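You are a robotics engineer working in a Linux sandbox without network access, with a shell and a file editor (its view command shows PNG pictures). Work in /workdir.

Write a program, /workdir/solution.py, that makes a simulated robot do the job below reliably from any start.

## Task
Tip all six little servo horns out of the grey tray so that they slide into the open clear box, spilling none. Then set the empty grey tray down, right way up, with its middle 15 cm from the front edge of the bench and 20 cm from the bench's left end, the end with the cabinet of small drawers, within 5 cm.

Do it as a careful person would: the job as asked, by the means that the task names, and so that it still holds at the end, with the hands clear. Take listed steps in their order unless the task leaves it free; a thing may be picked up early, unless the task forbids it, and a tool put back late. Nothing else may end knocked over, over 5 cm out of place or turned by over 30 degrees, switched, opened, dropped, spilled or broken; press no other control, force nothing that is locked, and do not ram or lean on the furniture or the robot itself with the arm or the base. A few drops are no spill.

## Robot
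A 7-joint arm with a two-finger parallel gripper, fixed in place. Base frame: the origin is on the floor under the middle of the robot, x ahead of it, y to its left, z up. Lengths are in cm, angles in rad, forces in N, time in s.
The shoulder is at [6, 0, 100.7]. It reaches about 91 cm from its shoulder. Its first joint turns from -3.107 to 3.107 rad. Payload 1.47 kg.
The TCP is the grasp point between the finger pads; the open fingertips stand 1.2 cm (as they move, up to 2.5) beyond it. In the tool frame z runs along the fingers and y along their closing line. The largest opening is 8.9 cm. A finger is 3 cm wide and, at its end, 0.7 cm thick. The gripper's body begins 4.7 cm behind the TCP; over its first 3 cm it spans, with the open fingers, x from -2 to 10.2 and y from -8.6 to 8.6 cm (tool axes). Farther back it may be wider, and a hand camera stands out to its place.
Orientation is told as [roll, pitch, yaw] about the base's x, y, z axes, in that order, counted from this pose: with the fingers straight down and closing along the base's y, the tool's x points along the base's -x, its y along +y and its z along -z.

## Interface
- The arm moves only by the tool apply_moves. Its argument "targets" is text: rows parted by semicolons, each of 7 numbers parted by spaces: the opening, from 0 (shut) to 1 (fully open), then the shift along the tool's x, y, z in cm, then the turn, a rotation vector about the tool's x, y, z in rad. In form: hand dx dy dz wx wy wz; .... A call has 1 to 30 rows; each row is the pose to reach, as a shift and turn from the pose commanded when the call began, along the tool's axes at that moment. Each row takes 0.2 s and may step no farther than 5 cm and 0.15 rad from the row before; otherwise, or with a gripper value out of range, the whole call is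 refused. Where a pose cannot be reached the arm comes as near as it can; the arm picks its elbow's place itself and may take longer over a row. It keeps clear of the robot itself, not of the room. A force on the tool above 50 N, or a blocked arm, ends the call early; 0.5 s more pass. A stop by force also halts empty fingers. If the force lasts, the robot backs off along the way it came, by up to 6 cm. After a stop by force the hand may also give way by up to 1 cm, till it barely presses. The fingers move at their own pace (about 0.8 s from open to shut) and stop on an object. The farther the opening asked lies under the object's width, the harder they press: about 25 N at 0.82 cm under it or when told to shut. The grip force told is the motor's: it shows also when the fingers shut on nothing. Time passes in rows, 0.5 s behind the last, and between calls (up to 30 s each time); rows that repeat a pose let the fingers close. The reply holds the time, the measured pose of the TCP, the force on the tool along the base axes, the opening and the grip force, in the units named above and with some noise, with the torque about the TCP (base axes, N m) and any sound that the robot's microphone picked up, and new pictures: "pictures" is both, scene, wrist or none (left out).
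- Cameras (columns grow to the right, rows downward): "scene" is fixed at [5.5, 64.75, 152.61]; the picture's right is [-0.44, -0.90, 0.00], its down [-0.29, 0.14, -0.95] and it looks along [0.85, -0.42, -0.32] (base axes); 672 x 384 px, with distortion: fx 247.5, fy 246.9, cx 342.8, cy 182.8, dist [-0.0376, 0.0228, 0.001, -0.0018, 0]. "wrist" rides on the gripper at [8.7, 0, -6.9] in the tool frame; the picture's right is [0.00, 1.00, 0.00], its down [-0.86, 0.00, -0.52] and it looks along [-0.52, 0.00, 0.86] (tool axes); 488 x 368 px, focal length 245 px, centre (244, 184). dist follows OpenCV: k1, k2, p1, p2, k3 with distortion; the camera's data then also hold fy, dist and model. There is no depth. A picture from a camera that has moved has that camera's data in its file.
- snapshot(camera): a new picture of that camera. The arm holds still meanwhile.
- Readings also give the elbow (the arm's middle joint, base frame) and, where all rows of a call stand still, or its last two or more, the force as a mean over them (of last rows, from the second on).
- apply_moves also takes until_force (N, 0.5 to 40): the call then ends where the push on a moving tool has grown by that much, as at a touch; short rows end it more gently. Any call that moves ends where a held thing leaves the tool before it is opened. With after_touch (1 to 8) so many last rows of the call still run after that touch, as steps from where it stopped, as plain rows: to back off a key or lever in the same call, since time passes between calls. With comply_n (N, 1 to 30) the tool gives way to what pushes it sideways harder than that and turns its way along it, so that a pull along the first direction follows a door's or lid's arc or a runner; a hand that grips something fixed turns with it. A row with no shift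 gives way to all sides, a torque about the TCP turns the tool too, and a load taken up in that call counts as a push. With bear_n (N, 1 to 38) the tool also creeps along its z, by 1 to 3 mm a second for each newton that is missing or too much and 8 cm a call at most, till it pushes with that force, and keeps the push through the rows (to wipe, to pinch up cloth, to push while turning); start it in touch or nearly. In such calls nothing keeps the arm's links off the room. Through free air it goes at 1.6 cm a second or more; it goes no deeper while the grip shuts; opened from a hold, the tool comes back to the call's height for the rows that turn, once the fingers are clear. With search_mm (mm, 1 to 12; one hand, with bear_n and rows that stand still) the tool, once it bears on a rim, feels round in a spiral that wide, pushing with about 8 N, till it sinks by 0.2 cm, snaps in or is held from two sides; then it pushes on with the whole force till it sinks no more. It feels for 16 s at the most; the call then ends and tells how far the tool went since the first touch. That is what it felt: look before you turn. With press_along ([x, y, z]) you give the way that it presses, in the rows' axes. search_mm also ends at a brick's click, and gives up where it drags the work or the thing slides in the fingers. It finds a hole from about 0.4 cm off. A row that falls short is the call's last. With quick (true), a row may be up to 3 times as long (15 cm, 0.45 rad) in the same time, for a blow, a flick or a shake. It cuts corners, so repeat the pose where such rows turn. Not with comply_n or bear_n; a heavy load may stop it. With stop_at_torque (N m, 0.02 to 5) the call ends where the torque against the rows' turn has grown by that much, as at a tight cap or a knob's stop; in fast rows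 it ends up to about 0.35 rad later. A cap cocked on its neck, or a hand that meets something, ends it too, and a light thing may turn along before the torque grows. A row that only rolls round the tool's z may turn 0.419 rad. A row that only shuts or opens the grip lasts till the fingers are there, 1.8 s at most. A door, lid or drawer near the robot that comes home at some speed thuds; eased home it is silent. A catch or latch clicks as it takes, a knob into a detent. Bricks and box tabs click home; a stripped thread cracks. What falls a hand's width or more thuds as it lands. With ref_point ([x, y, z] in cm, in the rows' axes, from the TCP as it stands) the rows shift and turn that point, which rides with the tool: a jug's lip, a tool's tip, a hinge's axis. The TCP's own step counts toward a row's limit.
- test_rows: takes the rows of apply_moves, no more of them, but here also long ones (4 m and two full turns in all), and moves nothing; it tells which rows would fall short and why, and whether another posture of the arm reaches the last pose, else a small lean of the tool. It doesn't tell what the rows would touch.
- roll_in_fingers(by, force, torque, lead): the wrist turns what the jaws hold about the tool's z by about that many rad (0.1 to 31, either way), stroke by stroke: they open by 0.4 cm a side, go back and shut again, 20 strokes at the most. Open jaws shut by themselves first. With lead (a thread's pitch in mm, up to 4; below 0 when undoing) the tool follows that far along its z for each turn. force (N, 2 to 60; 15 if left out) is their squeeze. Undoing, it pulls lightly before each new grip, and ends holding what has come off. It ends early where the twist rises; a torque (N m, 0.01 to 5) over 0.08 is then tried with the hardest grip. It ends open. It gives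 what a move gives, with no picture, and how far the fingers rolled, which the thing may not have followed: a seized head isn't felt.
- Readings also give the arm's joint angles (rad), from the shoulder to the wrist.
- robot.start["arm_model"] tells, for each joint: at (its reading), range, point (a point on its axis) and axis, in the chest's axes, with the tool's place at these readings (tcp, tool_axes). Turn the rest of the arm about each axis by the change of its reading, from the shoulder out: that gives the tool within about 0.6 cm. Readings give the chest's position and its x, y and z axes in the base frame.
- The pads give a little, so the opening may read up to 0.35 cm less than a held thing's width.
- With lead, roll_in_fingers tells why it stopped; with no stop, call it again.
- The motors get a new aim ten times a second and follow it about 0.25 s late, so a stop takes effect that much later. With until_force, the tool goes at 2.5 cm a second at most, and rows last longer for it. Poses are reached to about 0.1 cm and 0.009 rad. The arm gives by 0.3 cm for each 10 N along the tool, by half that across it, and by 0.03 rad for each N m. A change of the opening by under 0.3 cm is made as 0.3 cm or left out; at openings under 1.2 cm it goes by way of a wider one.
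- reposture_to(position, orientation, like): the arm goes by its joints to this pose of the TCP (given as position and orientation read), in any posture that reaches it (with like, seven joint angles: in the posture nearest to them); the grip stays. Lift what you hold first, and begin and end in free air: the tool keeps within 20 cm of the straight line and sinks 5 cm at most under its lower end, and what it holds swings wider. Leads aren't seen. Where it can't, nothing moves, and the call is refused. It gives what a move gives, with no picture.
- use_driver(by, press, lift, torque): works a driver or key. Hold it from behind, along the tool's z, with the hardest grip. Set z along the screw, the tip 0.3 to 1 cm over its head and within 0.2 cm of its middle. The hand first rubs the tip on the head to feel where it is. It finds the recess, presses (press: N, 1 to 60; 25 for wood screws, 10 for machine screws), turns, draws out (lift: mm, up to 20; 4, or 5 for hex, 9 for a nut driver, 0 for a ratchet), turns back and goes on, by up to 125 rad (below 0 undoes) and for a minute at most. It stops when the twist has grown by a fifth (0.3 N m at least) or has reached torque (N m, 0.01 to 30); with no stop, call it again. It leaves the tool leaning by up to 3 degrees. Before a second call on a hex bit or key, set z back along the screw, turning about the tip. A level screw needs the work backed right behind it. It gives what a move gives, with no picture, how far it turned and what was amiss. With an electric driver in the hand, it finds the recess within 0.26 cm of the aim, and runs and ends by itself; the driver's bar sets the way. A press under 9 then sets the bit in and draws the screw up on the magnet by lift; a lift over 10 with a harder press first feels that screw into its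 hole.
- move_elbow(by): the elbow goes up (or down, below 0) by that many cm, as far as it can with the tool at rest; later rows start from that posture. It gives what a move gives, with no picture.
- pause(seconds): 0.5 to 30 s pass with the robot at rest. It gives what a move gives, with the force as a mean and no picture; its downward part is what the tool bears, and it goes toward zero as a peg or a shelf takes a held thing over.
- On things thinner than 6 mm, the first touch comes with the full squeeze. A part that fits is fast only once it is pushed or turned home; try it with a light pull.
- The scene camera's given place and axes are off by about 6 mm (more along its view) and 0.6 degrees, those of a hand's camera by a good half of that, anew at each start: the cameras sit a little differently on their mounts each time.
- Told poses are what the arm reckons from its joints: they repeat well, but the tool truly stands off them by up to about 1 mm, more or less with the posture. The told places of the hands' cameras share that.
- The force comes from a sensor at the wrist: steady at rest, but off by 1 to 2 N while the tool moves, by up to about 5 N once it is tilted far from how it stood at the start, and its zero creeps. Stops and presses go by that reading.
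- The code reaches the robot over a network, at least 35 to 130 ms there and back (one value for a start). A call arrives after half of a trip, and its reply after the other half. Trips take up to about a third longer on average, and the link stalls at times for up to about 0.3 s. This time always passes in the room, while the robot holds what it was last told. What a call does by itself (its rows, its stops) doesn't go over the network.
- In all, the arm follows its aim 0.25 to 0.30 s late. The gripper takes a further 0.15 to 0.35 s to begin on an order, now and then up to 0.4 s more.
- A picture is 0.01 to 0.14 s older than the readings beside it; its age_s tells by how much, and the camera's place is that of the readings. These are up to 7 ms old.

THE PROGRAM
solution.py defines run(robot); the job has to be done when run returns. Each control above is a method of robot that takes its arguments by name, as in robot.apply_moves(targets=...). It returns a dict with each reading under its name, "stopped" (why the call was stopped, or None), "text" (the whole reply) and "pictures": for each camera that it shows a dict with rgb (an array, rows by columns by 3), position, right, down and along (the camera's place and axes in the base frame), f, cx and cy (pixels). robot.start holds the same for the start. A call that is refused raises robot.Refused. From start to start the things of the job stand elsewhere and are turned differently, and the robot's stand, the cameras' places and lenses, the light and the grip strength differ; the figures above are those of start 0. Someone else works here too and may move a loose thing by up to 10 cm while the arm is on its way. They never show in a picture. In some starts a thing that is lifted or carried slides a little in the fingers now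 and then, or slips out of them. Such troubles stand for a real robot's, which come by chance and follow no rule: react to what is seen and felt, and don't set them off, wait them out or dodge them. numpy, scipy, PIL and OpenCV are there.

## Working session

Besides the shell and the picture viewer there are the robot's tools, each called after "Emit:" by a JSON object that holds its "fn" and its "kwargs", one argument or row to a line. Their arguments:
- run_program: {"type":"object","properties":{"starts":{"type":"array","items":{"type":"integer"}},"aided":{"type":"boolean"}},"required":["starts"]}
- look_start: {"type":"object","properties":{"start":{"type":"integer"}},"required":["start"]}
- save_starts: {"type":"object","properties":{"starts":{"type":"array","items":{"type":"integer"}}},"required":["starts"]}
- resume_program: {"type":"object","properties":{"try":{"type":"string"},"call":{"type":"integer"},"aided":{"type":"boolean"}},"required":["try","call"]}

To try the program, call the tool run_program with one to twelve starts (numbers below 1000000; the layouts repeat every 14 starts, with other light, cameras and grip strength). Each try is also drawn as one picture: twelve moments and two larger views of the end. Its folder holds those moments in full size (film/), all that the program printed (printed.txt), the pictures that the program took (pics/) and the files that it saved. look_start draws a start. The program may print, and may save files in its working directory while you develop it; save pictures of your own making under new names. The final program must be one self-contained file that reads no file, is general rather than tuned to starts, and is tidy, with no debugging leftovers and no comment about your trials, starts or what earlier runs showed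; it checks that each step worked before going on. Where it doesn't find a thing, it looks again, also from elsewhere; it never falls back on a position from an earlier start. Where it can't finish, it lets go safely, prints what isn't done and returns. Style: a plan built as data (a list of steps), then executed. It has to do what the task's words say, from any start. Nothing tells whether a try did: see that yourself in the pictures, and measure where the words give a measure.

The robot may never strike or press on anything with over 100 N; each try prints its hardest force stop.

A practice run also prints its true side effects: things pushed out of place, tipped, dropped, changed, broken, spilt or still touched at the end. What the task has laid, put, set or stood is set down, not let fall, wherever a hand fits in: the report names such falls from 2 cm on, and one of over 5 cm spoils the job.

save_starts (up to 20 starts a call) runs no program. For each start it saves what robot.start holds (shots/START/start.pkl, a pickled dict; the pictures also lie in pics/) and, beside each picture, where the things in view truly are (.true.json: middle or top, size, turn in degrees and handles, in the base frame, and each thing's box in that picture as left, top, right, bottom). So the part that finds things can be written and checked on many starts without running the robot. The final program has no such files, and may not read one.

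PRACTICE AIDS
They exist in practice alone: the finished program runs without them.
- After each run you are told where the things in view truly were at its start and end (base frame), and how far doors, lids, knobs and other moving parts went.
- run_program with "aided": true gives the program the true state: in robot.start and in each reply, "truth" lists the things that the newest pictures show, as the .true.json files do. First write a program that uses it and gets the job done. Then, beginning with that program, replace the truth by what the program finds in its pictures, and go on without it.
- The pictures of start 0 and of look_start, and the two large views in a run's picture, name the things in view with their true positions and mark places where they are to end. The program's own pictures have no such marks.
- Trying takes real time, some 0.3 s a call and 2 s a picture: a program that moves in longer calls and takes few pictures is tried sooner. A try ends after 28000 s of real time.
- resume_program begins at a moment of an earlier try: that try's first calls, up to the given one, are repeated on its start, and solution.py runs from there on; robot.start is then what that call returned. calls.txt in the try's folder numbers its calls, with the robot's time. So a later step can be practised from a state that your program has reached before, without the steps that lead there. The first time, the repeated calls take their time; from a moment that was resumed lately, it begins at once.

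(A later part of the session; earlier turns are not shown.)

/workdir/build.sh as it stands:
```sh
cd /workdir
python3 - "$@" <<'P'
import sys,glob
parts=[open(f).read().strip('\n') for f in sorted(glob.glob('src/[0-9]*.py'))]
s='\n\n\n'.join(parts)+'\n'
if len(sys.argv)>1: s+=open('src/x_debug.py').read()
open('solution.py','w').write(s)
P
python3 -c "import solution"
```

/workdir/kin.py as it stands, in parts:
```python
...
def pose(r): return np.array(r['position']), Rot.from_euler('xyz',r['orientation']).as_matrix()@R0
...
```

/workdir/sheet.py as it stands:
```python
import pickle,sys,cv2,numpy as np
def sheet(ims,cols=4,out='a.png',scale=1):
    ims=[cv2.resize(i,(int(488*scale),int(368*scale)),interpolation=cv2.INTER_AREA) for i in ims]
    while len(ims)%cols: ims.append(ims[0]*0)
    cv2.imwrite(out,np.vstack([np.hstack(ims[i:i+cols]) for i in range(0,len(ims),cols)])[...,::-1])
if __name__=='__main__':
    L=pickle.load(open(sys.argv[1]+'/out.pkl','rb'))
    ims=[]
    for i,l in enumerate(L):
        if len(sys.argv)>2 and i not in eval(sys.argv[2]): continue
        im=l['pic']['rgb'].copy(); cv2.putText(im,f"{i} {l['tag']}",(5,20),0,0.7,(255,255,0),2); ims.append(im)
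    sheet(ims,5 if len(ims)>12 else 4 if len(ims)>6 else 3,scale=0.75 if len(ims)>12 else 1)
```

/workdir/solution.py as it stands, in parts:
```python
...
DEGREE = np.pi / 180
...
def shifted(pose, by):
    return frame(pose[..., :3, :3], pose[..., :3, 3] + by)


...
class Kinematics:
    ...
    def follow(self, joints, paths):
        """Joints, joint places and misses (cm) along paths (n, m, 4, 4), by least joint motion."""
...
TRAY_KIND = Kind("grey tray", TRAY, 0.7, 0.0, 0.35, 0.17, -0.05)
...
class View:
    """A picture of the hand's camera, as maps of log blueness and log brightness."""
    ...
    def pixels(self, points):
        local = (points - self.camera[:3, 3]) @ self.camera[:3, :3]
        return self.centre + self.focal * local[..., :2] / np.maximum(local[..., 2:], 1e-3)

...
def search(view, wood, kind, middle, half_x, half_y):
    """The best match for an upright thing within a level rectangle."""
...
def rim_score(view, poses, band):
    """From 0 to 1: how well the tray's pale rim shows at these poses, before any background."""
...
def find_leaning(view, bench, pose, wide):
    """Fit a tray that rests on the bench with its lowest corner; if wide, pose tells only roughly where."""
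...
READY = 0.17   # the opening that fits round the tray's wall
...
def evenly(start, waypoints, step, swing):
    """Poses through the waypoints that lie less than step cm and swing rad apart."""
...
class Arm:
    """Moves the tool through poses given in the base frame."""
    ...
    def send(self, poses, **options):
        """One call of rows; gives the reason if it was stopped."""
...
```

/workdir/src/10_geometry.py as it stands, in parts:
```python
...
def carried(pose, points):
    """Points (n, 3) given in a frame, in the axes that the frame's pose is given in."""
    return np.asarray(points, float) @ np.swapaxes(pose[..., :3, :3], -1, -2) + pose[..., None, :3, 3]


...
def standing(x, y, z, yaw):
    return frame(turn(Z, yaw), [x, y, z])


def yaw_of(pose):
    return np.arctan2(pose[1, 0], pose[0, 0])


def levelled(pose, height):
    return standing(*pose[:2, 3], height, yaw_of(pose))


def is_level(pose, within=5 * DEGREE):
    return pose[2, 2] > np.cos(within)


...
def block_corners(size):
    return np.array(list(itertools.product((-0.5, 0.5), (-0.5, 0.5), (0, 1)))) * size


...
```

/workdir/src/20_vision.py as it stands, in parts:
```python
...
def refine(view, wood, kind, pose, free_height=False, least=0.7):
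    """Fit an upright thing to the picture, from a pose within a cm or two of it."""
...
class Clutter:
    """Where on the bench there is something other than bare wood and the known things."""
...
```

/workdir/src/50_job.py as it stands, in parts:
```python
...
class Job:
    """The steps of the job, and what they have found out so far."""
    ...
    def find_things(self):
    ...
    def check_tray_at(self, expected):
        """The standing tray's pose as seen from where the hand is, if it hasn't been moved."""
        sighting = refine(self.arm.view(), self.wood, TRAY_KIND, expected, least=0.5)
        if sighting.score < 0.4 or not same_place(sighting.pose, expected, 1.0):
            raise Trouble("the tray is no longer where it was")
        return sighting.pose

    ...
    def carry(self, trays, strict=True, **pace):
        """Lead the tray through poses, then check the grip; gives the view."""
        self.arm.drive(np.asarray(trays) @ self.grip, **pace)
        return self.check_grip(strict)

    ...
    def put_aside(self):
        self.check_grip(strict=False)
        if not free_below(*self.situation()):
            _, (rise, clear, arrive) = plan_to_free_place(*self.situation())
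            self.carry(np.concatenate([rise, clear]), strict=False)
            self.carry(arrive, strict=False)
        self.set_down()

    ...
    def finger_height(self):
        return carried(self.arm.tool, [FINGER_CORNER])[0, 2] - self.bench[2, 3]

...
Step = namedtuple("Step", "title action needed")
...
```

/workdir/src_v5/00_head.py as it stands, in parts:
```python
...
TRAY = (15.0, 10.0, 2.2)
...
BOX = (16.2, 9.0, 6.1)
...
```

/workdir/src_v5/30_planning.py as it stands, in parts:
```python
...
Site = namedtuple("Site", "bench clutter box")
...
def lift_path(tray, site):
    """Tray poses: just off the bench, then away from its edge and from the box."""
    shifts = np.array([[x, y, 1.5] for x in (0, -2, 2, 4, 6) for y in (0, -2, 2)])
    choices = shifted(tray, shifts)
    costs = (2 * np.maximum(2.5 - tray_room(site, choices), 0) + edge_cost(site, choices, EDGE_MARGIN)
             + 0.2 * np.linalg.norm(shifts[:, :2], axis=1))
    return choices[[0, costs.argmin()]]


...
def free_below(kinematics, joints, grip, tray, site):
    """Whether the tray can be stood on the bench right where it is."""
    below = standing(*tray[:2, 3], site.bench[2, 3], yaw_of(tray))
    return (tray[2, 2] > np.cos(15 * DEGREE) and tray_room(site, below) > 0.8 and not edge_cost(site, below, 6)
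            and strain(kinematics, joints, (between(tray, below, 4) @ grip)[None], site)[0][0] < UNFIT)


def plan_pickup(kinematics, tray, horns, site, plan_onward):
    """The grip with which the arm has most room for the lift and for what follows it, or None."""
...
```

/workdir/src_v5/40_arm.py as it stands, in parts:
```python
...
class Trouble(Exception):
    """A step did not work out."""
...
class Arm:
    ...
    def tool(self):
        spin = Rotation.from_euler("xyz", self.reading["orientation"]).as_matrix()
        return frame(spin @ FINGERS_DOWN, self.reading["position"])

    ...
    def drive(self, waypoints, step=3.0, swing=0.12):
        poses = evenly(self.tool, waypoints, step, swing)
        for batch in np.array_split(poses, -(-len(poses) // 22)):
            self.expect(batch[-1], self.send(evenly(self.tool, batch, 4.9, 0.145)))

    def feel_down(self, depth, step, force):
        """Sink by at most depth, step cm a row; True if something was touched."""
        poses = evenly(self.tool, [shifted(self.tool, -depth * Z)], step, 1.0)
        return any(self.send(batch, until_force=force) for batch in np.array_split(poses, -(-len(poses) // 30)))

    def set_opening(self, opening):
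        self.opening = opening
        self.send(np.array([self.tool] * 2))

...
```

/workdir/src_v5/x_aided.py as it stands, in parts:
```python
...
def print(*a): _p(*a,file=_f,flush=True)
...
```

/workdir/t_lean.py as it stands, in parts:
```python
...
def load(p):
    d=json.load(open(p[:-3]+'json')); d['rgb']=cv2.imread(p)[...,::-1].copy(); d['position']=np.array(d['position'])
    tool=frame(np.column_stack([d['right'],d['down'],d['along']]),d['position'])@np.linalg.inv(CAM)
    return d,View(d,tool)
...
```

```bash
cd /workdir && for f in src/50* src/x_debug.py; do echo "#### $f"; cat $f; done; cat t_lean.py
```

```text
#### src/50_job.py
# ---------------------------------------------------------------- the job

FIRM_DEPTH = 1.1    # with less of the wall between the fingers, the tray is put down and taken anew
SLIDE_LIMIT = 0.3   # so is a full tray that has sunk by this much before it is raised over the box
SURVEY_SPOTS = [(60, 8), (68, -14), (52, 25), (72, 20), (54, -35), (45, 0)]       # x, y of the places looked at
CLOSE_LOOKS = [(0.0, 0.0), (0.7, 0.35), (-0.7, 0.35), (0.0, 0.55), (0.0, -0.2)]   # yaw, slant
CALIBRATION_LOOKS = [(1.1, 0.0), (0.0, 0.4), (-1.1, 0.0), (0.0, -0.25)]


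def same_place(a, b, within):
    return (np.linalg.norm(a[:3, 3] - b[:3, 3]) < within
            and abs(wrapped(yaw_of(a) - yaw_of(b), np.pi)) < within / 7)


class Job:
    """The steps of the job, and what they have found out so far."""

    def __init__(self, robot):
        self.arm = Arm(robot)
        self.surveys = []
        self.wood = self.bench = self.site = None
        self.resting = None                  # the pose in which the tray was last seen to stand
        self.horns = None                    # the spots in the tray at which horns were last seen
        self.spotless = None                 # a grid round the box, and where it was spotless at first
        self.first_grip = self.grip = None   # the tool in the tray's frame: as taken, and now
        self.calibrated = self.box_filled = self.spilt = self.set_in_place = False
        self.box_doubted = False             # a doubt about the box's place is raised only once for each place

    @property
    def tray(self):
        return self.resting if self.grip is None else self.arm.tool @ np.linalg.inv(self.grip)

    # Looking.

    def survey_view(self, index):
        """The view from high over one of the survey spots, taken when first asked for."""
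        while len(self.surveys) <= index:
            spot = np.r_[SURVEY_SPOTS[len(self.surveys)], self.arm.kinematics.points[0, 2] - 20]
            view = self.arm.look_at(spot, 52)
            if view is None:
                raise Trouble("a place to look from is out of reach")
            self.surveys.append(view)
        return self.surveys[index]

    def find_bench(self):
        self.arm.set_opening(READY)
        self.surveys = []
        for index in range(1, len(SURVEY_SPOTS)):
            views = [self.survey_view(index - 1), self.survey_view(index)]
            self.wood = wood_blueness(views[0])
            height, agreement = bench_height(views, self.wood)
            found = [bench_frame(view, self.wood, height) for view in self.surveys] if agreement > 0.4 else []
            self.bench = next((bench for bench in found if bench is not None), None)
            if self.bench is not None:
                return
        raise Trouble("its front left corner does not show")

    def find(self, kind):
        """Search the bench for a thing; gives its pose and a close view of it."""
        middle = carried(self.bench, [[20, -55, 0]])[0]
        for first in range(0, len(SURVEY_SPOTS), 2):
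            sightings = [search(self.survey_view(first + i), self.wood, kind, middle, 21, 54) for i in (0, 1)]
            for sighting in sorted(sightings, key=lambda sighting: -sighting.score):
                found = sighting.score > 0.4 and self.find_near(kind, sighting.pose)
                if found:
                    return found
        raise Trouble(f"the {kind.name} is not seen standing on the bench")

    def find_near(self, kind, pose):
        """Look closely from several sides, till a thing shows well where it was last seen."""
        for yaw, slant in CLOSE_LOOKS:
            view = self.arm.look_at(pose[:3, 3], 26 + kind.size[2], yaw, slant)
            sighting = view and search(view, self.wood, kind, pose[:3, 3], 12, 12)
            if sighting and sighting.score > SURE:
                if same_place(sighting.pose, pose, 3.0):
                    return sighting.pose, view
                pose = sighting.pose
        return None

    def calibrate_camera(self):
        """Views of the tray from several sides tell how the camera sits and how high the bench is."""
        tray, _ = self.find(TRAY_KIND)
        equations, places = [np.hstack([np.zeros((3, 3)), 0.1 * np.eye(3)])], [np.zeros(3)]
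        for yaw, slant in CALIBRATION_LOOKS:
            view = self.arm.look_at(tray[:3, 3], 26, yaw, slant)
            sighting = view and refine(view, self.wood, TRAY_KIND, tray, free_height=True)
            if sighting and sighting.score > SURE:
                equations.append(np.hstack([np.eye(3), -view.tool[:3, :3]]))
                places.append(sighting.pose[:3, 3])
        if len(places) < 4:
            raise Trouble("the tray was lost from sight")
        equations, places = np.vstack(equations), np.concatenate(places)
        solution = np.linalg.lstsq(equations, places, rcond=None)[0]
        if np.abs(equations @ solution - places).max() > 0.4:
            raise Trouble("the views of the tray disagree")
        self.bench[2, 3], self.arm.mount_error, self.calibrated = solution[2], solution[3:], True

    def find_things(self):
        box, box_view = self.find(BOX_KIND)
        self.resting, tray_view = self.find(TRAY_KIND)
        self.horns = horn_spots(tray_view, self.tray, TRAY_KIND)
        self.box_filled = len(horn_spots(box_view, box, BOX_KIND)) > 0
        self.set_in_place &= np.linalg.norm(self.tray[:3, 3] - goal_of(self.bench)) < 3.0
        self.box_doubted = self.box_doubted and same_place(box, self.site.box, 0.7)
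        clutter = Clutter(self.surveys, self.wood, self.bench, [(self.tray, TRAY), (box, BOX)])
        self.site = Site(self.bench, clutter, box)
        self.watch_for_spill([box_view, tray_view, *self.surveys])

    def watch_for_spill(self, views):
        """The first views tell where the bench round the box is spotless; a horn there in later ones is spilt."""
        for view in views:
            view.hide_thing(self.site.box, BOX, 0.1)
            view.hide_thing(self.tray, TRAY, 1.5)
        if self.spotless is None:
            points = level_grid(self.site.box[:3, 3], 18, 22, 0.1)
            specks = np.any([horn_mask(view, points, True, white=0.06) for view in views], axis=0)
            bare = (on_bench(self.site, points)[..., 0] > 1) & (self.site.clutter.gap(points) > 3)
            self.spotless = points, bare & ~ndimage.maximum_filter(specks, 30)
        else:
            self.spilt |= any(horn_mask(view, *self.spotless, white=0.12).any() for view in views)

    def check_tray_at(self, expected):
        """The standing tray's pose as seen from where the hand is, if it hasn't been moved."""
        sighting = refine(self.arm.view(), self.wood, TRAY_KIND, expected, least=0.5)
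        if sighting.score < 0.4 or not same_place(sighting.pose, expected, 1.0):
            raise Trouble("the tray is no longer where it was")
        return sighting.pose

    def check_box(self, view):
        """What shows of the box beside the held tray must lie where the box was measured."""
        view.hide_thing(self.tray, TRAY, 0.2)
        if not self.box_doubted and not shows_at(view, self.wood, BOX_KIND, self.site.box):
            self.box_doubted = True
            raise Trouble("the box does not show where it was")

    def check_result(self):
        self.surveys = []
        self.find_things()
        if len(self.horns) or not self.set_in_place:
            raise Trouble("the tray does not stand empty in its place")

    # Handling.

    def check_grip(self, strict):
        """Measure anew how the tray sits in the fingers; gives the view. Unless strict, only its loss counts."""
        view = self.arm.view()
        sighting = find_in_hand(view, self.grip)
        if self.arm.pinching and sighting.score > SURE:
            self.grip = np.linalg.inv(sighting.pose) @ view.tool
        elif strict or not self.arm.pinching:
            raise Trouble("the tray is not seen in the fingers")
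        if strict and depth_of(self.grip) < FIRM_DEPTH and self.tray[2, 2] > np.cos(40 * DEGREE):
            raise Trouble("the tray has slid in the fingers")
        return view

    def carry(self, trays, strict=True, **pace):
        """Lead the tray through poses, then check the grip; gives the view."""
        self.arm.drive(np.asarray(trays) @ self.grip, **pace)
        return self.check_grip(strict)

    def pick_up(self):
        arm = self.arm
        onward = plan_pour if len(self.horns) else plan_to_goal
        pickup = plan_pickup(arm.kinematics, self.tray, self.horns, self.site, onward)
        if pickup is None or not arm.settle_at(shifted(pickup.tray @ pickup.grip, HOVER * Z)):
            raise Trouble("no grip on the tray is within reach")
        tray = self.check_tray_at(pickup.tray)
        arm.drive([shifted(tray @ pickup.grip, 2.7 * Z)], step=2.0)
        tray = self.check_tray_at(tray)
        arm.drive([shifted(tray @ pickup.grip, 2.5 * Z)])
        if not arm.feel_down(1.7, step=0.3, force=3.0):
            arm.feel_down(1.4, step=0.08, force=2.0)
        if not FIRM_DEPTH + 0.2 < depth_of(np.linalg.inv(tray) @ arm.tool) < TRAY[2] + 0.1:
            raise Trouble("the finger did not come down to the tray's floor")
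        arm.drive([shifted(arm.tool, 0.08 * Z)])
        self.first_grip = self.grip = np.linalg.inv(tray) @ arm.tool
        self.set_in_place = False
        arm.set_opening(0)
        if not arm.pinching or arm.reading["width"] > 1.5 * TRAY_WALL:
            arm.set_opening(READY)
            raise Trouble("the fingers did not shut on the bare wall")
        self.carry(lift_path(tray, self.site), step=0.7)

    def situation(self):
        """What the planners need to know while the tray is held."""
        return self.arm.kinematics, self.arm.joints, self.grip, self.tray, self.site

    def pour(self):
        cost, (bring, rise, reach, gather, aim, empty) = plan_pour(*self.situation())
        if cost >= UNFIT:
            raise Trouble("no pour is within reach with this grip")
        self.carry(bring)
        if depth_of(self.first_grip) - depth_of(self.grip) > SLIDE_LIMIT:
            raise Trouble("the full tray has slid in the fingers")
        self.check_box(self.carry(np.concatenate([rise, reach, gather])))
        for leg in (*np.split(aim, 2), empty):
            self.carry(leg)
        view = self.carry(np.concatenate([empty[-2::-2], aim[::-2], gather[-1:]]), swing=0.14)
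        self.horns = horn_spots(view, self.tray, TRAY_KIND)
        if len(self.horns):
            raise Trouble("horns are left in the tray")

    def put_in_place(self):
        cost, (rise, clear, arrive) = plan_to_goal(*self.situation())
        if cost >= UNFIT:
            raise Trouble("the tray's place is out of reach with this grip")
        self.carry(np.concatenate([rise, clear]))
        self.carry(arrive, strict=False)
        self.set_down()
        self.set_in_place = True

    def put_aside(self):
        self.check_grip(strict=False)
        if not free_below(*self.situation()):
            _, (rise, clear, arrive) = plan_to_free_place(*self.situation())
            self.carry(np.concatenate([rise, clear]), strict=False)
            self.carry(arrive, strict=False)
        self.set_down()

    def set_down(self):
        """Lower the tray till the bench takes it, and let go."""
        arm, top = self.arm, self.bench[2, 3]
        x, y, z = self.tray[:3, 3]
        self.carry([standing(x, y, min(z, top + 1.3), yaw_of(self.tray))], strict=False)
        if not arm.feel_down(self.finger_height(), step=0.1, force=3.0):
            raise Trouble("the tray did not touch the bench")
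        if self.tray[2, 3] > top + 0.9:
            raise Trouble("the tray met something above the bench")
        self.let_go()

    def finger_height(self):
        return carried(self.arm.tool, [FINGER_CORNER])[0, 2] - self.bench[2, 3]

    def let_go(self):
        self.arm.set_opening(READY)
        self.first_grip = self.grip = None
        if self.bench is not None:
            self.arm.drive([shifted(self.arm.tool, np.clip(24 - self.finger_height(), 0, 12) * Z)], step=2.0)

    def make_safe(self):
        """After a trouble: stand the tray on the bench if it is still held, and take the hand away."""
        self.surveys = []
        for _ in range(2):
            if self.arm.pinching and attempt("put the tray aside", self.put_aside):
                return
        if self.arm.pinching:
            self.arm.feel_down(self.finger_height(), step=0.2, force=4.0)
        self.let_go()

    def shortcomings(self):
        """What is not done, as far as the last pictures tell."""
        faults = {"the tray has not been emptied": self.horns is None or len(self.horns) > 0,
                  "no horns are seen in the box": not self.box_filled,
                  "a horn lies spilt beside the box": self.spilt,
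                  "the tray has not been set down in its place": not self.set_in_place}
        return [fault for fault, holds in faults.items() if holds]


def attempt(title, action, *arguments):
    """Do one thing; if it doesn't work out, say why and give False."""
    try:
        action(*arguments)
    except Trouble as trouble:
        print(f"Could not {title}: {trouble}.")
        return False
    return True


Step = namedtuple("Step", "title action needed")
PLAN = [
    Step("find the bench", Job.find_bench, lambda job: job.bench is None),
    Step("calibrate the hand's camera", Job.calibrate_camera, lambda job: not job.calibrated),
    Step("find the box and the tray", Job.find_things, lambda job: True),
    Step("pick up the tray", Job.pick_up, lambda job: len(job.horns) or not job.set_in_place),
    Step("tip the horns into the box", Job.pour, lambda job: len(job.horns)),
    Step("set the tray down in its place", Job.put_in_place, lambda job: job.grip is not None),
    Step("confirm the result", Job.check_result, lambda job: True),
]
ROUNDS = 20   # after a trouble the plan begins again, leaving out the steps that are no longer needed


def run(robot):
    job = Job(robot)
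    for _ in range(ROUNDS):
        if all(attempt(step.title, step.action, job) for step in PLAN if step.needed(job)):
            break
        attempt("take the hand away", job.make_safe)
    faults = job.shortcomings()
    print(f"Not done: {'; '.join(faults)}." if faults
          else "Done: the tray stands empty in its place; horns show in the box and none beside it.")
#### src/x_debug.py


# ---- development only
import pickle as _pk, traceback as _tb
_LOG=[]; _f=open('log.txt','w'); _TAG=['']; _JOB=[None]
def _say(*a): print(*a,file=_f,flush=True)
np.set_printoptions(precision=2,suppress=True,linewidth=170)
_view=Arm.view
def _v(self):
    snap=self.robot.snapshot(camera="wrist"); v=View(snap['pictures']['wrist'],self.tool,self.mount_error); r={**self.reading,**snap}; self.truth=snap.get('truth',[])
    if not _LOG: _say('snapshot keys',list(snap))
    import sys
    fr=sys._getframe(1); names=[]
    while fr and len(names)<4:
        if not fr.f_code.co_name.startswith(('_','<','check_grip')): names.append(fr.f_code.co_name)
        fr=fr.f_back
    j=_JOB[0]
    _LOG.append(dict(tag='<'.join(names),pic=r['pictures']['wrist'],truth=r.get('truth',[]),tool=self.tool,mount=self.mount_error.copy(),
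        reading={a:b for a,b in r.items() if a not in('pictures','truth')},wood=j.wood,first_grip=j.first_grip,box=j.site.box if j.site else None,bench=None if j.bench is None else j.bench.copy()))
    return v
Arm.view=_v
def _tr(name):
    t=[t for t in getattr(_JOB[0].arm,'truth',[]) if t['name']==name]
    return t[0] if t else None
def _wrap(name,after):
    f=getattr(Job,name)
    def _g(self,*a,**k):
        _JOB[0]=self
        try: r=f(self,*a,**k)
        except Trouble as e:
            if name=='carry' and 'slid' in str(e): _say(len(_LOG),name,'t',self.arm.reading['time_s'],_grip(self,None))
            _say(len(_LOG),name,'TROUBLE',e,'t',self.arm.reading['time_s'],'tcp',self.arm.tool[:3,3],'q',self.arm.joints); raise
        s=after(self,r)
        if s: _say(len(_LOG),name,'t',self.arm.reading['time_s'],s)
        return r
    setattr(Job,name,_g)
def _grip(j,r):
    t=_tr('horn tray'); c=carried(j.grip,[FINGER_CORNER])[0]
    s=f"corner {c} lean {np.arctan2(j.grip[0,2],-j.grip[2,2])/DEGREE:.0f} tilt {np.arccos(j.tray[2,2])/DEGREE:.0f} z {j.tray[2,3]:.1f} w {j.arm.reading['width']}"
    if t: s+=f" err {carried(j.tray,[[0,0,1.1]])[0]-t['centre']}"
    return s
def _find(j,r):
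    return None if r is None else f"{r[0][:3,3]} {yaw_of(r[0])/DEGREE:.1f}"
_wrap('carry',_grip); _wrap('find_near',_find)
_wrap('find_bench',lambda j,r:f"bench {j.bench[:3,3]} {yaw_of(j.bench):.3f}")
_wrap('calibrate_camera',lambda j,r:f"z {j.bench[2,3]:.2f} mount {j.arm.mount_error}")
_wrap('find_things',lambda j,r:f"horns {len(j.horns)} box {j.box_filled} spilt {j.spilt}")
for _n in ('pick_up','set_down','put_in_place','put_aside','check_result','make_safe','check_box'): _wrap(_n,lambda j,r:'ok')
_wrap('pour',lambda j,r:f"left {len(j.horns)}")
PLAN=[s._replace(action=getattr(Job,s.action.__name__)) for s in PLAN]
_pp=plan_pickup
def plan_pickup(*a):
    r=_pp(*a); _say('   pickup',None if r is None else (round(float(r.cost),2),round(yaw_of(r.tray)/DEGREE),carried(r.grip,[FINGER_CORNER])[0],round(np.arctan2(r.grip[0,2],-r.grip[2,2])/DEGREE))); return r
_run=run
def run(robot):
    try: _run(robot)
    finally: _pk.dump(_LOG,open('out.pkl','wb'))
import sys,glob,json,time,pickle,cv2,numpy as np
import solution as S
from solution import *
from sheet import sheet
np.set_printoptions(precision=2,suppress=True,linewidth=190)
CAM=frame(np.column_stack([[0,1,0],[-0.857,0,-0.515],[-0.515,0,0.857]]),CAMERA_PLACE)
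def load(p):
    d=json.load(open(p[:-3]+'json')); d['rgb']=cv2.imread(p)[...,::-1].copy(); d['position']=np.array(d['position'])
    tool=frame(np.column_stack([d['right'],d['down'],d['along']]),d['position'])@np.linalg.inv(CAM)
    return d,View(d,tool)
ps=sorted(glob.glob('runs/019_start1007/pics/*_wrist.png')); wood=wood_blueness(load(ps[1])[1]); bench=standing(50,35,80,0); ims=[]
for p in ps[14:24]:
    d,v=load(p); s=search(v,wood,TRAY_KIND,np.array([67,-11,80.]),12,12); t=time.time(); f=find_leaning(v,bench,s.pose,True)
    print(p[-13:-10],'upright',s.pose[:2,3],round(s.score,2),'rim',[round(float(rim_score(v,s.pose[None],b)[0]),2) for b in (.3,.2,.12)],'lean',carried(f.pose,[[0,0,1.1]])[0],Rotation.from_matrix(f.pose[:3,:3]).as_euler('ZYX',degrees=True),round(f.score,2),round(time.time()-t,1))
    im=d['rgb']
    for P,c in ((s.pose,(255,0,0)),(f.pose,(0,255,0))):
        for q in v.pixels(carried(P,outline(TRAY_KIND,0.5)[0]+2.2*Z)): cv2.circle(im,tuple(int(x) for x in np.clip(q,-999,999)),0,c,-1)
    ims.append(im)
sheet(ims[:8],4)
```

```bash
cd /workdir && OMP_NUM_THREADS=1 python3 t_lean.py && cat runs/019_start1007/printed.txt | head -30 && sed -n 20,45p runs/019_start1007/calls.txt | cut -c1-200
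```

```text
045 upright [ 66.95 -11.72] 0.65 rim [0.31, 0.25, 0.17] lean [ 66.76 -10.91  84.48] [133.44  19.72  11.41] 0.66 1.2
047 upright [ 67.05 -10.87] 0.77 rim [0.55, 0.48, 0.34] lean [ 66.94 -10.99  83.96] [132.8   17.59   7.91] 0.52 0.9
050 upright [67.13 -9.82] 0.62 rim [0.42, 0.34, 0.23] lean [ 66.96 -10.91  84.01] [132.78  18.28   7.56] 0.57 0.9
052 upright [ 68.14 -11.39] 0.54 rim [0.59, 0.55, 0.47] lean [ 66.91 -11.04  84.44] [133.17  19.63  11.09] 0.8 0.8
055 upright [ 69.24 -10.85] 0.63 rim [0.51, 0.46, 0.36] lean [ 66.99 -11.04  84.02] [133.33  18.28   7.62] 0.7 1.3
058 upright [ 67.91 -13.12] 0.54 rim [0.51, 0.45, 0.35] lean [ 66.87 -10.92  84.32] [132.39  17.59  12.41] 0.88 1.1
063 upright [ 66.9  -11.72] 0.65 rim [0.33, 0.25, 0.18] lean [ 66.7  -10.84  84.57] [133.48  21.75   9.72] 0.65 1.2
065 upright [ 67.02 -10.9 ] 0.77 rim [0.55, 0.48, 0.34] lean [ 66.92 -11.02  83.93] [132.66  17.28   7.97] 0.52 0.9
067 upright [67.15 -9.77] 0.62 rim [0.42, 0.33, 0.23] lean [ 66.93 -10.91  84.07] [133.    18.28   8.28] 0.57 1.0
070 upright [ 68.18 -11.36] 0.55 rim [0.58, 0.55, 0.47] lean [ 66.9  -11.    84.52] [133.06  19.63  12.12] 0.8 0.9
Could not tip the horns into the box: stopped in row 9: the held thing left the tool; the commanded pose is now the measured one.
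Could not pick up the tray: the tray is no longer where it was.
Could not pick up the tray: the tray is no longer where it was.
Could not pick up the tray: the tray is no longer where it was.
Could not pick up the tray: the tray is no longer where it was.
Could not pick up the tray: the tray is no longer where it was.
Could not pick up the tray: the tray is no longer where it was.
Could not pick up the tray: the tray is no longer where it was.
Could not pick up the tray: the tray is no longer where it was.
Could not pick up the tray: the tray is no longer where it was.
Could not pick up the tray: the tray is no longer where it was.
Could not pick up the tray: the tray is no longer where it was.
Could not pick up the tray: the tray is no longer where it was.
Could not pick up the tray: the tray is no longer where it was.
Could not pick up the tray: the tray is no longer where it was.
Could not pick up the tray: the tray is no longer where it was.
Could not pick up the tray: the tray is no longer where it was.
Could not pick up the tray: the tray is no longer where it was.
Could not pick up the tray: the tray is no longer where it was.
Could not pick up the tray: the tray is no longer where it was.
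Not done: the tray has not been emptied; no horns are seen in the box; a horn lies spilt beside the box; the tray has not been set down in its place.
20 33.5 s reposture_to
21 33.6 s snapshot
22 35.1 s apply_moves
23 35.2 s snapshot
24 36.3 s apply_moves
25 38.1 s apply_moves
26 41.4 s apply_moves
27 42.3 s apply_moves
28 43.7 s apply_moves
29 45.2 s apply_moves
30 45.3 s snapshot
31 48.7 s apply_moves
32 48.9 s snapshot
33 51.3 s apply_moves
34 53.0 s apply_moves
35 54.8 s apply_moves
36 57.1 s reposture_to
37 57.2 s snapshot
38 58.8 s reposture_to
39 58.9 s snapshot
40 60.7 s reposture_to
41 60.9 s snapshot
42 63.3 s reposture_to
43 63.4 s snapshot
44 66.0 s reposture_to
45 66.1 s snapshot
```

View /workdir/a.png

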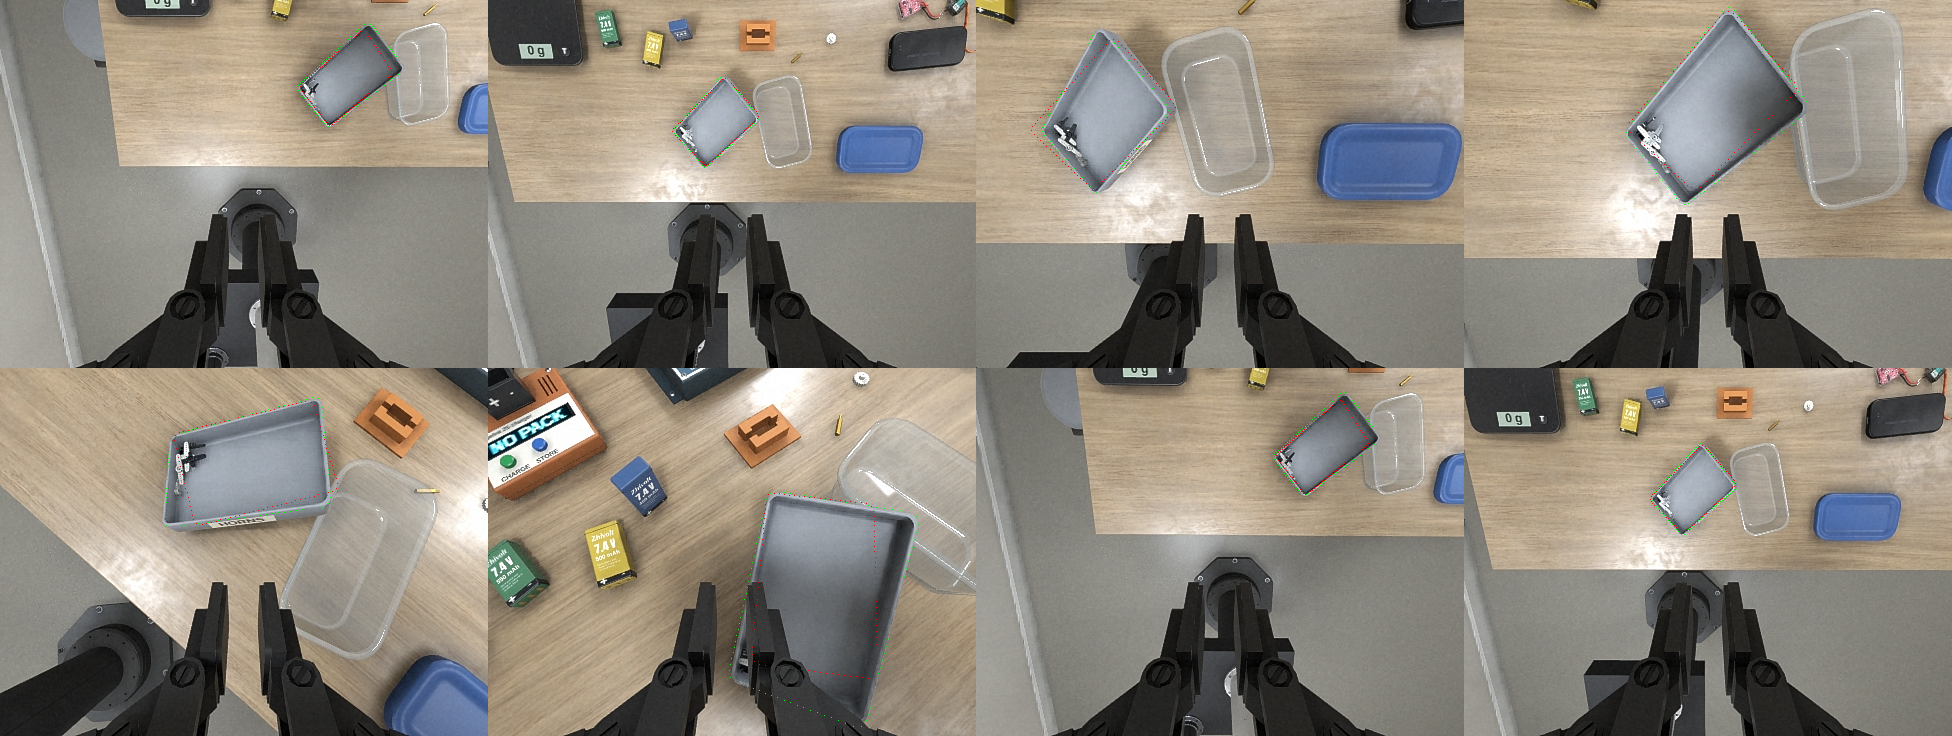

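```bash
cd /workdir && cat runs/019_start1004/printed.txt; ls runs/019_start1004; wc -l runs/019_start1004/calls.txt; sed -n 22,140p runs/019_start1004/calls.txt | awk '{printf "%s:%s:%s  ", $1,$2,$4} END {print ""}'
```

```text
Could not pick up the tray: the tray has slid in the fingers.
Could not pick up the tray: the tray has slid in the fingers.
Could not set the tray down in its place: the arm fell short of its aim.
Could not take the hand away: the arm fell short of its aim.
Done: the tray stands empty in its place; horns show in the box and none beside it.
calls.txt
film
film.png
pics
printed.txt
solution.py
139 runs/019_start1004/calls.txt
22:36.3:apply_moves  23:36.4:snapshot  24:37.2:apply_moves  25:39.0:apply_moves  26:42.7:apply_moves  27:43.5:apply_moves  28:44.9:apply_moves  29:46.7:apply_moves  30:46.8:snapshot  31:47.0:snapshot  32:48.0:apply_moves  33:48.1:snapshot  34:49.7:apply_moves  35:51.1:apply_moves  36:53.1:apply_moves  37:56.2:reposture_to  38:56.2:snapshot  39:58.6:reposture_to  40:58.6:snapshot  41:61.4:reposture_to  42:61.5:snapshot  43:63.3:reposture_to  44:63.3:snapshot  45:71.7:reposture_to  46:71.7:snapshot  47:73.2:apply_moves  48:73.2:snapshot  49:74.2:apply_moves  50:76.0:apply_moves  51:79.5:apply_moves  52:80.4:apply_moves  53:82.4:apply_moves  54:83.8:apply_moves  55:83.8:snapshot  56:84.1:snapshot  57:85.1:apply_moves  58:85.2:snapshot  59:86.6:apply_moves  60:88.0:apply_moves  61:90.0:apply_moves  62:93.1:reposture_to  63:93.1:snapshot  64:94.6:reposture_to  65:94.7:snapshot  66:96.6:reposture_to  67:96.7:snapshot  68:98.5:reposture_to  69:98.6:snapshot  70:107.2:reposture_to  71:107.2:snapshot  72:108.7:apply_moves  73:108.7:snapshot  74:109.5:apply_moves  75:111.3:apply_moves  76:115.0:apply_moves  77:115.8:apply_moves  78:117.4:apply_moves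  79:118.8:apply_moves  80:118.9:snapshot  81:122.1:apply_moves  82:122.1:snapshot  83:127.2:apply_moves  84:127.2:snapshot  85:130.0:apply_moves  86:130.1:snapshot  87:133.0:apply_moves  88:133.0:snapshot  89:137.5:apply_moves  90:137.6:snapshot  91:142.5:apply_moves  92:142.6:snapshot  93:146.5:apply_moves  94:146.6:snapshot  95:149.2:apply_moves  96:149.2:snapshot  97:150.4:apply_moves  98:150.5:snapshot  99:154.7:apply_moves  100:156.3:apply_moves  101:158.3:apply_moves  102:159.4:apply_moves  103:160.2:apply_moves  104:163.4:reposture_to  105:163.5:snapshot  106:165.0:reposture_to  107:165.0:snapshot  108:167.0:reposture_to  109:167.0:snapshot  110:170.0:reposture_to  111:170.1:snapshot  112:176.3:reposture_to  113:176.4:snapshot  114:178.6:apply_moves  115:178.7:snapshot  116:179.5:apply_moves  117:181.3:apply_moves  118:185.0:apply_moves  119:185.8:apply_moves  120:187.2:apply_moves  121:188.7:apply_moves  122:188.7:snapshot  123:192.6:apply_moves  124:192.7:snapshot  125:195.1:apply_moves  126:195.2:snapshot  127:196.2:apply_moves  128:196.2:snapshot  129:200.3:apply_moves  130:201.7:apply_moves  131:203.7:apply_moves  132:206.7:reposture_to  133:206.7:snapshot  134:208.3:reposture_to  135:208.3:snapshot  136:210.3:reposture_to  137:210.3:snapshot  138:213.3:reposture_to  139:213.3:snapshot  
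```

```bash
cd /workdir && cat final_sheet.py sheet.py; ls runs/019_start1004/pics | tr '\n' ' '; cat runs/019_start1004/pics/$(ls runs/019_start1004/pics | grep json | tail -1)
```

```text
import sys,glob,json,cv2,numpy as np
from sheet import sheet
ims=[]
for r in sorted(glob.glob(sys.argv[1])):
    ps=sorted(glob.glob(r+'/pics/*_wrist.png')); im=cv2.imread(ps[-2])[...,::-1]
    im=cv2.resize(im[12:212,111:377],(488,368),interpolation=cv2.INTER_CUBIC).copy()
    cv2.putText(im,r.split('start')[-1],(5,25),0,0.9,(255,255,0),2); ims.append(im)
sheet(ims,4,out='a.png')
import pickle,sys,cv2,numpy as np
def sheet(ims,cols=4,out='a.png',scale=1):
    ims=[cv2.resize(i,(int(488*scale),int(368*scale)),interpolation=cv2.INTER_AREA) for i in ims]
    while len(ims)%cols: ims.append(ims[0]*0)
    cv2.imwrite(out,np.vstack([np.hstack(ims[i:i+cols]) for i in range(0,len(ims),cols)])[...,::-1])
if __name__=='__main__':
    L=pickle.load(open(sys.argv[1]+'/out.pkl','rb'))
    ims=[]
    for i,l in enumerate(L):
        if len(sys.argv)>2 and i not in eval(sys.argv[2]): continue
        im=l['pic']['rgb'].copy(); cv2.putText(im,f"{i} {l['tag']}",(5,20),0,0.7,(255,255,0),2); ims.append(im)
    sheet(ims,5 if len(ims)>12 else 4 if len(ims)>6 else 3,scale=0.75 if len(ims)>12 else 1)
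000_scene.json 000_scene.png 000_wrist.json 000_wrist.png 004_wrist.json 004_wrist.png 006_wrist.json 006_wrist.png 008_wrist.json 008_wrist.png 011_wrist.json 011_wrist.png 013_wrist.json 013_wrist.png 015_wrist.json 015_wrist.png 018_wrist.json 018_wrist.png 020_wrist.json 020_wrist.png 023_wrist.json 023_wrist.png 026_wrist.json 026_wrist.png 028_wrist.json 028_wrist.png 036_wrist.json 036_wrist.png 037_wrist.json 037_wrist.png 040_wrist.json 040_wrist.png 046_wrist.json 046_wrist.png 049_wrist.json 049_wrist.png 051_wrist.json 051_wrist.png 053_wrist.json 053_wrist.png 056_wrist.json 056_wrist.png 058_wrist.json 058_wrist.png 066_wrist.json 066_wrist.png 067_wrist.json 067_wrist.png 070_wrist.json 070_wrist.png 076_wrist.json 076_wrist.png 078_wrist.json 078_wrist.png 080_wrist.json 080_wrist.png 083_wrist.json 083_wrist.png 086_wrist.json 086_wrist.png 088_wrist.json 088_wrist.png 096_wrist.json 096_wrist.png 099_wrist.json 099_wrist.png 101_wrist.json 101_wrist.png 104_wrist.json 104_wrist.png 106_wrist.json 106_wrist.png 109_wrist.json 109_wrist.png 111_wrist.json 111_wrist.png 114_wrist.json 114_wrist.png 116_wrist.json 116_wrist.png 118_wrist.json 118_wrist.png 127_wrist.json 127_wrist.png 129_wrist.json 129_wrist.png 131_wrist.json 131_wrist.png 133_wrist.json 133_wrist.png 136_wrist.json 136_wrist.png 138_wrist.json 138_wrist.png 146_wrist.json 146_wrist.png 148_wrist.json 148_wrist.png 150_wrist.json 150_wrist.png 153_wrist.json 153_wrist.png 159_wrist.json 159_wrist.png 161_wrist.json 161_wrist.png 163_wrist.json 163_wrist.png 165_wrist.json 165_wrist.png {"position": [65.84, 18.93, 108.12], "right": [0.0003, -1.0, -0.0014], "down": [-0.9666, -0.0007, 0.2566], "along": [-0.2566, 0.0013, -0.9666], "f": 245.1, "cx": 244.0, "cy": 184.0, "age_s": 0.072}
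```

```bash
cd /workdir && bash build.sh && cp solution.py /tmp/clean.py && cat >> solution.py <<'E'


def run(robot):
    arm = Arm(robot); arm.opening = READY
    np.set_printoptions(precision=2, suppress=True, linewidth=170)
    print(arm.tool, arm.joints, arm.kinematics.limits.T, arm.kinematics.span)
    poses = evenly(arm.tool, [shifted(arm.tool, 12 * Z)], 2.0, 0.12)
    a, p, m = arm.kinematics.follow(arm.joints, poses[None])
    print(a[0], m[0], np.linalg.norm(p[0, :, 5] - arm.kinematics.points[0], axis=1))
    arm.send(poses); print(arm.reading['text'])
E
```

```text
(no output)
```

Emit:
{"fn": "resume_program", "kwargs": {
  "try": "019_start1004",
  "call": 100,
  "aided": true
}}

```text
start 1004: the program ran to its end; ended at 159 s after 1 calls; force stops 0; side effects: none; picture: runs/020_start1004/film.png
truly, at the start (base frame, cm): horn tray middle [66.6, 4.0, 81.1], turned -108.0 degrees; spares box middle [67.0, -14.7, 83.0], turned 85.0 degrees; workbench front strip top [62.5, -50.0, 80.0], turned -90.0 degrees
truly, at the end (base frame, cm): horn tray middle [65.7, 18.8, 81.1], turned -115.0 degrees; spares box middle [67.0, -14.7, 83.0], turned 85.0 degrees; parts scale tare button middle [80.4, 22.0, 81.9], slid to -0.0 (shut 0.0, open 0.2); battery pack middle [84.4, 13.9, 80.7], turned -81.0 degrees; battery pack middle [80.8, 5.8, 80.7], turned -104.0 degrees; parts scale middle [89.0, 27.5, 80.9], turned -90.0 degrees; battery pack middle [83.5, 0.0, 82.9], turned -80.0 degrees; battery charger middle [97.0, 6.0, 82.5], turned -90.0 degrees; servo holder middle [83.5, -14.0, 80.8], turned -90.0 degrees
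truly, parts that move: pulse knob turns from 0 (shut) to 270 (open) degrees: 67.5 at the start, 67.5 to 67.5 on the way, 67.5 at the end; parts scale tare button slides from 0 (shut) to 2 (open) mm: -0 at the start, -0 to -0 on the way, -0 at the end
[[-0.36 -0.91 -0.21 61.73]
 [-0.78  0.42 -0.47 21.76]
 [ 0.51  0.   -0.86 83.72]
 [ 0.    0.    0.    1.  ]] [ 0.61  1.02 -0.23  0.89 -0.14  1.67  2.46] [[-3.05 -2.02 -3.05 -0.05 -3.05 -1.66 -3.05]
 [ 3.05  2.06  3.05  3.16  3.05  3.11  3.05]] 64.88388299795105
[[ 0.61  1.01 -0.23  0.86 -0.14  1.7   2.45]
 [ 0.61  1.01 -0.23  0.82 -0.14  1.75  2.44]
 [ 0.6   1.01 -0.24  0.77 -0.14  1.79  2.43]
 [ 0.6   1.01 -0.24  0.71 -0.14  1.85  2.42]
 [ 0.59  1.04 -0.24  0.62 -0.14  1.91  2.4 ]
 [ 0.57  1.12 -0.25  0.42 -0.14  2.02  2.38]
 [ 0.56  1.16 -0.27  0.3  -0.12  2.1   2.35]] [0.   0.   0.   0.   0.01 0.06 0.65] [63.2  63.46 63.77 64.12 64.5  64.88 64.81]
time_s: 158.6
position: [61.63, 21.72, 94.22]
orientation: [0.0, 0.538, 1.143]
force: [-0.3, 0.1, -0.6]
moment: [-0.06, -0.01, 0.03]
width: 1.47
grip_force: 0.1
joint angles: [0.576, 1.089, -0.251, 0.468, -0.14, 2.005, 2.377]
elbow: [30.51, 14.31, 109.81]
out of reach, approached as far as the arm can: row 7 (row 7: the arm is stretched; short by 1.5 cm and 0.0 rad)
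joints allow a turn about the tool's z of: [0.698, -5.585]
chest position: [0.0, -0.01, 100.71]
chest axes: [[1.0, 0.0, 0.0], [0.0, 1.0, 0.0], [0.0, 0.0, 1.0]]
```

```bash
cd /workdir && cp /tmp/clean.py solution.py && nproc && cat > t_lean2.py <<'E'
import sys,glob,pickle,numpy as np
from multiprocessing import Pool
from solution import *
np.set_printoptions(precision=2,suppress=True,linewidth=190)
def one(r):
    out=[]
    try: L=pickle.load(open(r+'/out.pkl','rb'))
    except Exception: return out
    for i,l in enumerate(L):
        if 'find_near' not in l['tag'] or not np.any(l['mount']): continue
        t=[t for t in l['truth'] if t['name']=='horn tray']
        if not t: continue
        c=np.array(t[0]['centre']); v=View(l['pic'],l['tool'],l['mount'])
        if np.linalg.norm(v.pixels(c[None])[0]-v.centre)>130: continue
        aim=v.camera[:3,3]; 
        s=search(v,l['wood'],TRAY_KIND,np.r_[c[:2],l['bench'][2,3]],3,3)
        n=find_leaning(v,l['bench'],s.pose,False); w=find_leaning(v,l['bench'],s.pose,True)
        out.append((r[5:],i,c[2],s.score,rim_score(v,s.pose[None],0.12)[0],rim_score(v,s.pose[None],0.3)[0],n.score,np.arccos(n.pose[2,2])/DEGREE,w.score,np.arccos(w.pose[2,2])/DEGREE))
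    return out
if __name__=='__main__':
    with Pool(4) as p: R=sum(p.map(one,sorted(glob.glob('runs/01[678]_*'))),[])
    pickle.dump(R,open('/tmp/lean2.pkl','wb'))
    A=np.array([r[2:] for r in R]); print(len(A)); print('z sil rim.12 rim.3 nscore ntilt wscore wtilt')
    for q in (0,2,10,50,90,98,100): print(q,np.percentile(A,q,axis=0))
    for r in R:
        if r[-1]>5 or r[4]<0.5: print(r[0],r[1],np.array(r[2:]))
E
time OMP_NUM_THREADS=1 timeout 570 python3 t_lean2.py | head -60
```

```text
2
116
z sil rim.12 rim.3 nscore ntilt wscore wtilt
0 [81.1   0.75  0.59  0.83  0.69  0.    0.7   0.4 ]
2 [81.1   0.78  0.66  0.87  0.73  1.03  0.74  0.44]
10 [81.1   0.84  0.79  0.94  0.8   1.03  0.8   0.75]
50 [81.1   0.86  0.83  0.96  0.84  1.03  0.84  1.09]
90 [81.1   0.88  0.84  0.97  0.85  1.72  0.85  1.66]
98 [81.1   0.88  0.85  0.97  0.86  2.06  0.86  1.77]
100 [81.3   0.9   0.86  0.97  0.87  2.94  0.87  3.29]
real	1m6.011s
user	2m5.074s
sys	0m5.009s
```

```bash
cd /workdir && python3 - <<'E'
import re
def sub(f,a,b):
    s=open(f).read(); assert s.count(a)==1,(f,a,s.count(a)); open(f,'w').write(s.replace(a,b))
J='src/50_job.py'; P='src/30_planning.py'
sub(J,'''            sighting = view and search(view, self.wood, kind, pose[:3, 3], 12, 12)
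''','''            sighting = view and self.sight(view, kind, pose)
''')
sub(J,'''    def calibrate_camera(self):''','''    def sight(self, view, kind, pose):
        """The best match for a thing near a pose; a tray whose rim doesn't fit a standing one may be leaning."""
        sighting = search(view, self.wood, kind, np.r_[pose[:2, 3], self.bench[2, 3]], 12, 12)
        if kind is TRAY_KIND and sighting.score > 0.4 and rim_score(view, sighting.pose, 0.3) < 0.7:
            leaning = find_leaning(view, self.bench, sighting.pose, wide=True)
            if self.calibrated and not is_level(leaning.pose):
                return leaning
        return sighting

    def calibrate_camera(self):''')
sub(J,'''        clutter = Clutter(self.surveys, self.wood, self.bench, [(self.tray, TRAY), (box, BOX)])
        self.site = Site(self.bench, clutter, box)
''','''        known = [(levelled(self.tray, self.bench[2, 3]), TRAY), (box, BOX)]
        self.site = Site(self.bench, Clutter(self.surveys, self.wood, self.bench, known), box)
''')
sub(J,'''        """The standing tray's pose as seen from where the hand is, if it hasn't been moved."""
        sighting = refine(self.arm.view(), self.wood, TRAY_KIND, expected, least=0.5)
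''','''        """The resting tray's pose as seen from where the hand is, if it hasn't been moved."""
        view = self.arm.view()
        sighting = (refine(view, self.wood, TRAY_KIND, expected, least=0.5) if is_level(expected)
                    else find_leaning(view, self.bench, expected, wide=False))
''')
sub(J,'''    def check_result(self):
        self.surveys = []
        self.find_things()
''','''    def look_again(self):
        self.surveys = []
        self.find_things()

    def check_result(self):
        self.look_again()
''')
sub(J,'''self.tray[2, 2] > np.cos(40 * DEGREE):''','''is_level(self.tray, 40 * DEGREE):''')
sub(J,'''    def pick_up(self):
        arm = self.arm
        onward = plan_pour if len(self.horns) else plan_to_goal
        pickup = plan_pickup(arm.kinematics, self.tray, self.horns, self.site, onward)
''','''    def stand_level(self):
        self.take(plan_to_free_place)
        self.put_aside()
        self.look_again()
        if not is_level(self.tray):
            raise Trouble("it still leans")

    def pick_up(self):
        self.take(plan_pour if len(self.horns) else plan_to_goal)

    def take(self, plan_onward):
        """Pinch a long wall of the tray, with a grip that suits what follows, and lift it."""
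        arm = self.arm
        pickup = plan_pickup(arm.kinematics, self.tray, self.horns, self.site, plan_onward)
''')
sub(J,'''        arm.drive([shifted(tray @ pickup.grip, 2.7 * Z)], step=2.0)
        tray = self.check_tray_at(tray)
        arm.drive([shifted(tray @ pickup.grip, 2.5 * Z)])
        if not arm.feel_down(1.7, step=0.3, force=3.0):
            arm.feel_down(1.4, step=0.08, force=2.0)
''','''        arm.drive([tray @ shifted(pickup.grip, 2.7 * Z)], step=2.0)
        tray = self.check_tray_at(tray)
        arm.drive([tray @ shifted(pickup.grip, 2.5 * Z)])
        if not is_level(tray):   # it would give way to a touch
            arm.drive([tray @ shifted(pickup.grip, 0.2 * Z)], step=0.4)
        elif not arm.feel_down(1.7, step=0.3, force=3.0):
            arm.feel_down(1.4, step=0.08, force=2.0)
''')
sub(J,'''        x, y, z = self.tray[:3, 3]
        self.carry([standing(x, y, min(z, top + 1.3), yaw_of(self.tray))], strict=False)
''','''        self.carry([levelled(self.tray, min(self.tray[2, 3], top + 1.3))], strict=False)
''')
sub(J,'''        if self.bench is not None:
            self.arm.drive([shifted(self.arm.tool, np.clip(24 - self.finger_height(), 0, 12) * Z)], step=2.0)
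''','''        if self.bench is not None and self.finger_height() < 24:
            risen = shifted(self.arm.tool, 7 * Z)
            inward = self.arm.kinematics.points[0] - risen[:3, 3]
            self.arm.drive([risen, shifted(risen, 5 * Z + 0.06 * inward * [1, 1, 0])], step=2.0)
''')
sub(J,'''    Step("pick up the tray",''','''    Step("stand the leaning tray level", Job.stand_level, lambda job: not is_level(job.tray)),
    Step("pick up the tray",''')
sub(P,'''    """Tray poses: just off the bench, then away from its edge and from the box."""
    shifts = np.array([[x, y, 1.5] for x in (0, -2, 2, 4, 6) for y in (0, -2, 2)])
    choices = shifted(tray, shifts)
''','''    """Level tray poses: just off what it rests on, then away from the bench's edge and from the box."""
    underside = carried(tray, block_corners(TRAY) * [1, 1, 0])
    shifts = np.array([[x, y, 0] for x in (0, -2, 2, 4, 6) for y in (0, -2, 2)])
    choices = shifted(levelled(tray, underside[:, 2].max() + 1.5), shifts)
''')
sub(P,'''    below = standing(*tray[:2, 3], site.bench[2, 3], yaw_of(tray))
    return (tray[2, 2] > np.cos(15 * DEGREE) and''','''    below = levelled(tray, site.bench[2, 3])
    return (is_level(tray, 15 * DEGREE) and''')
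sub('src/x_debug.py',"('pick_up',","('take','stand_level','pick_up',")
sub('src/x_debug.py','''f"{r[0][:3,3]} {yaw_of(r[0])/DEGREE:.1f}"''','''f"{r[0][:3,3]} {yaw_of(r[0])/DEGREE:.1f} tilt {np.arccos(r[0][2,2])/DEGREE:.0f}"''')
E
bash build.sh dbg
```

```text
(no output)
```

```bash
cd /workdir && python3 - <<'E'
def sub(f,a,b):
    s=open(f).read(); assert s.count(a)==1,(f,a,s.count(a)); open(f,'w').write(s.replace(a,b))
sub('src/50_job.py','''        if self.bench is not None and self.finger_height() < 24:
            risen = shifted(self.arm.tool, 7 * Z)
            inward = self.arm.kinematics.points[0] - risen[:3, 3]
            self.arm.drive([risen, shifted(risen, 5 * Z + 0.06 * inward * [1, 1, 0])], step=2.0)
''','''        if self.bench is not None:
            self.arm.withdraw(np.clip(24 - self.finger_height(), 0, 12))
''')
sub('src/40_arm.py','''    def set_opening(self, opening):''','''    def withdraw(self, height):
        """Rise straight up, and at the end also toward the shoulder, where the arm has more reach."""
        inward = (self.kinematics.points[0] - self.tool[:3, 3]) * [1, 1, 0]
        inward /= np.linalg.norm(inward)
        self.drive([shifted(self.tool, height * way) for way in (0.6 * Z, Z + 0.3 * inward)], step=2.0)

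    def set_opening(self, opening):''')
E
bash build.sh dbg
```

```text
(no output)
```

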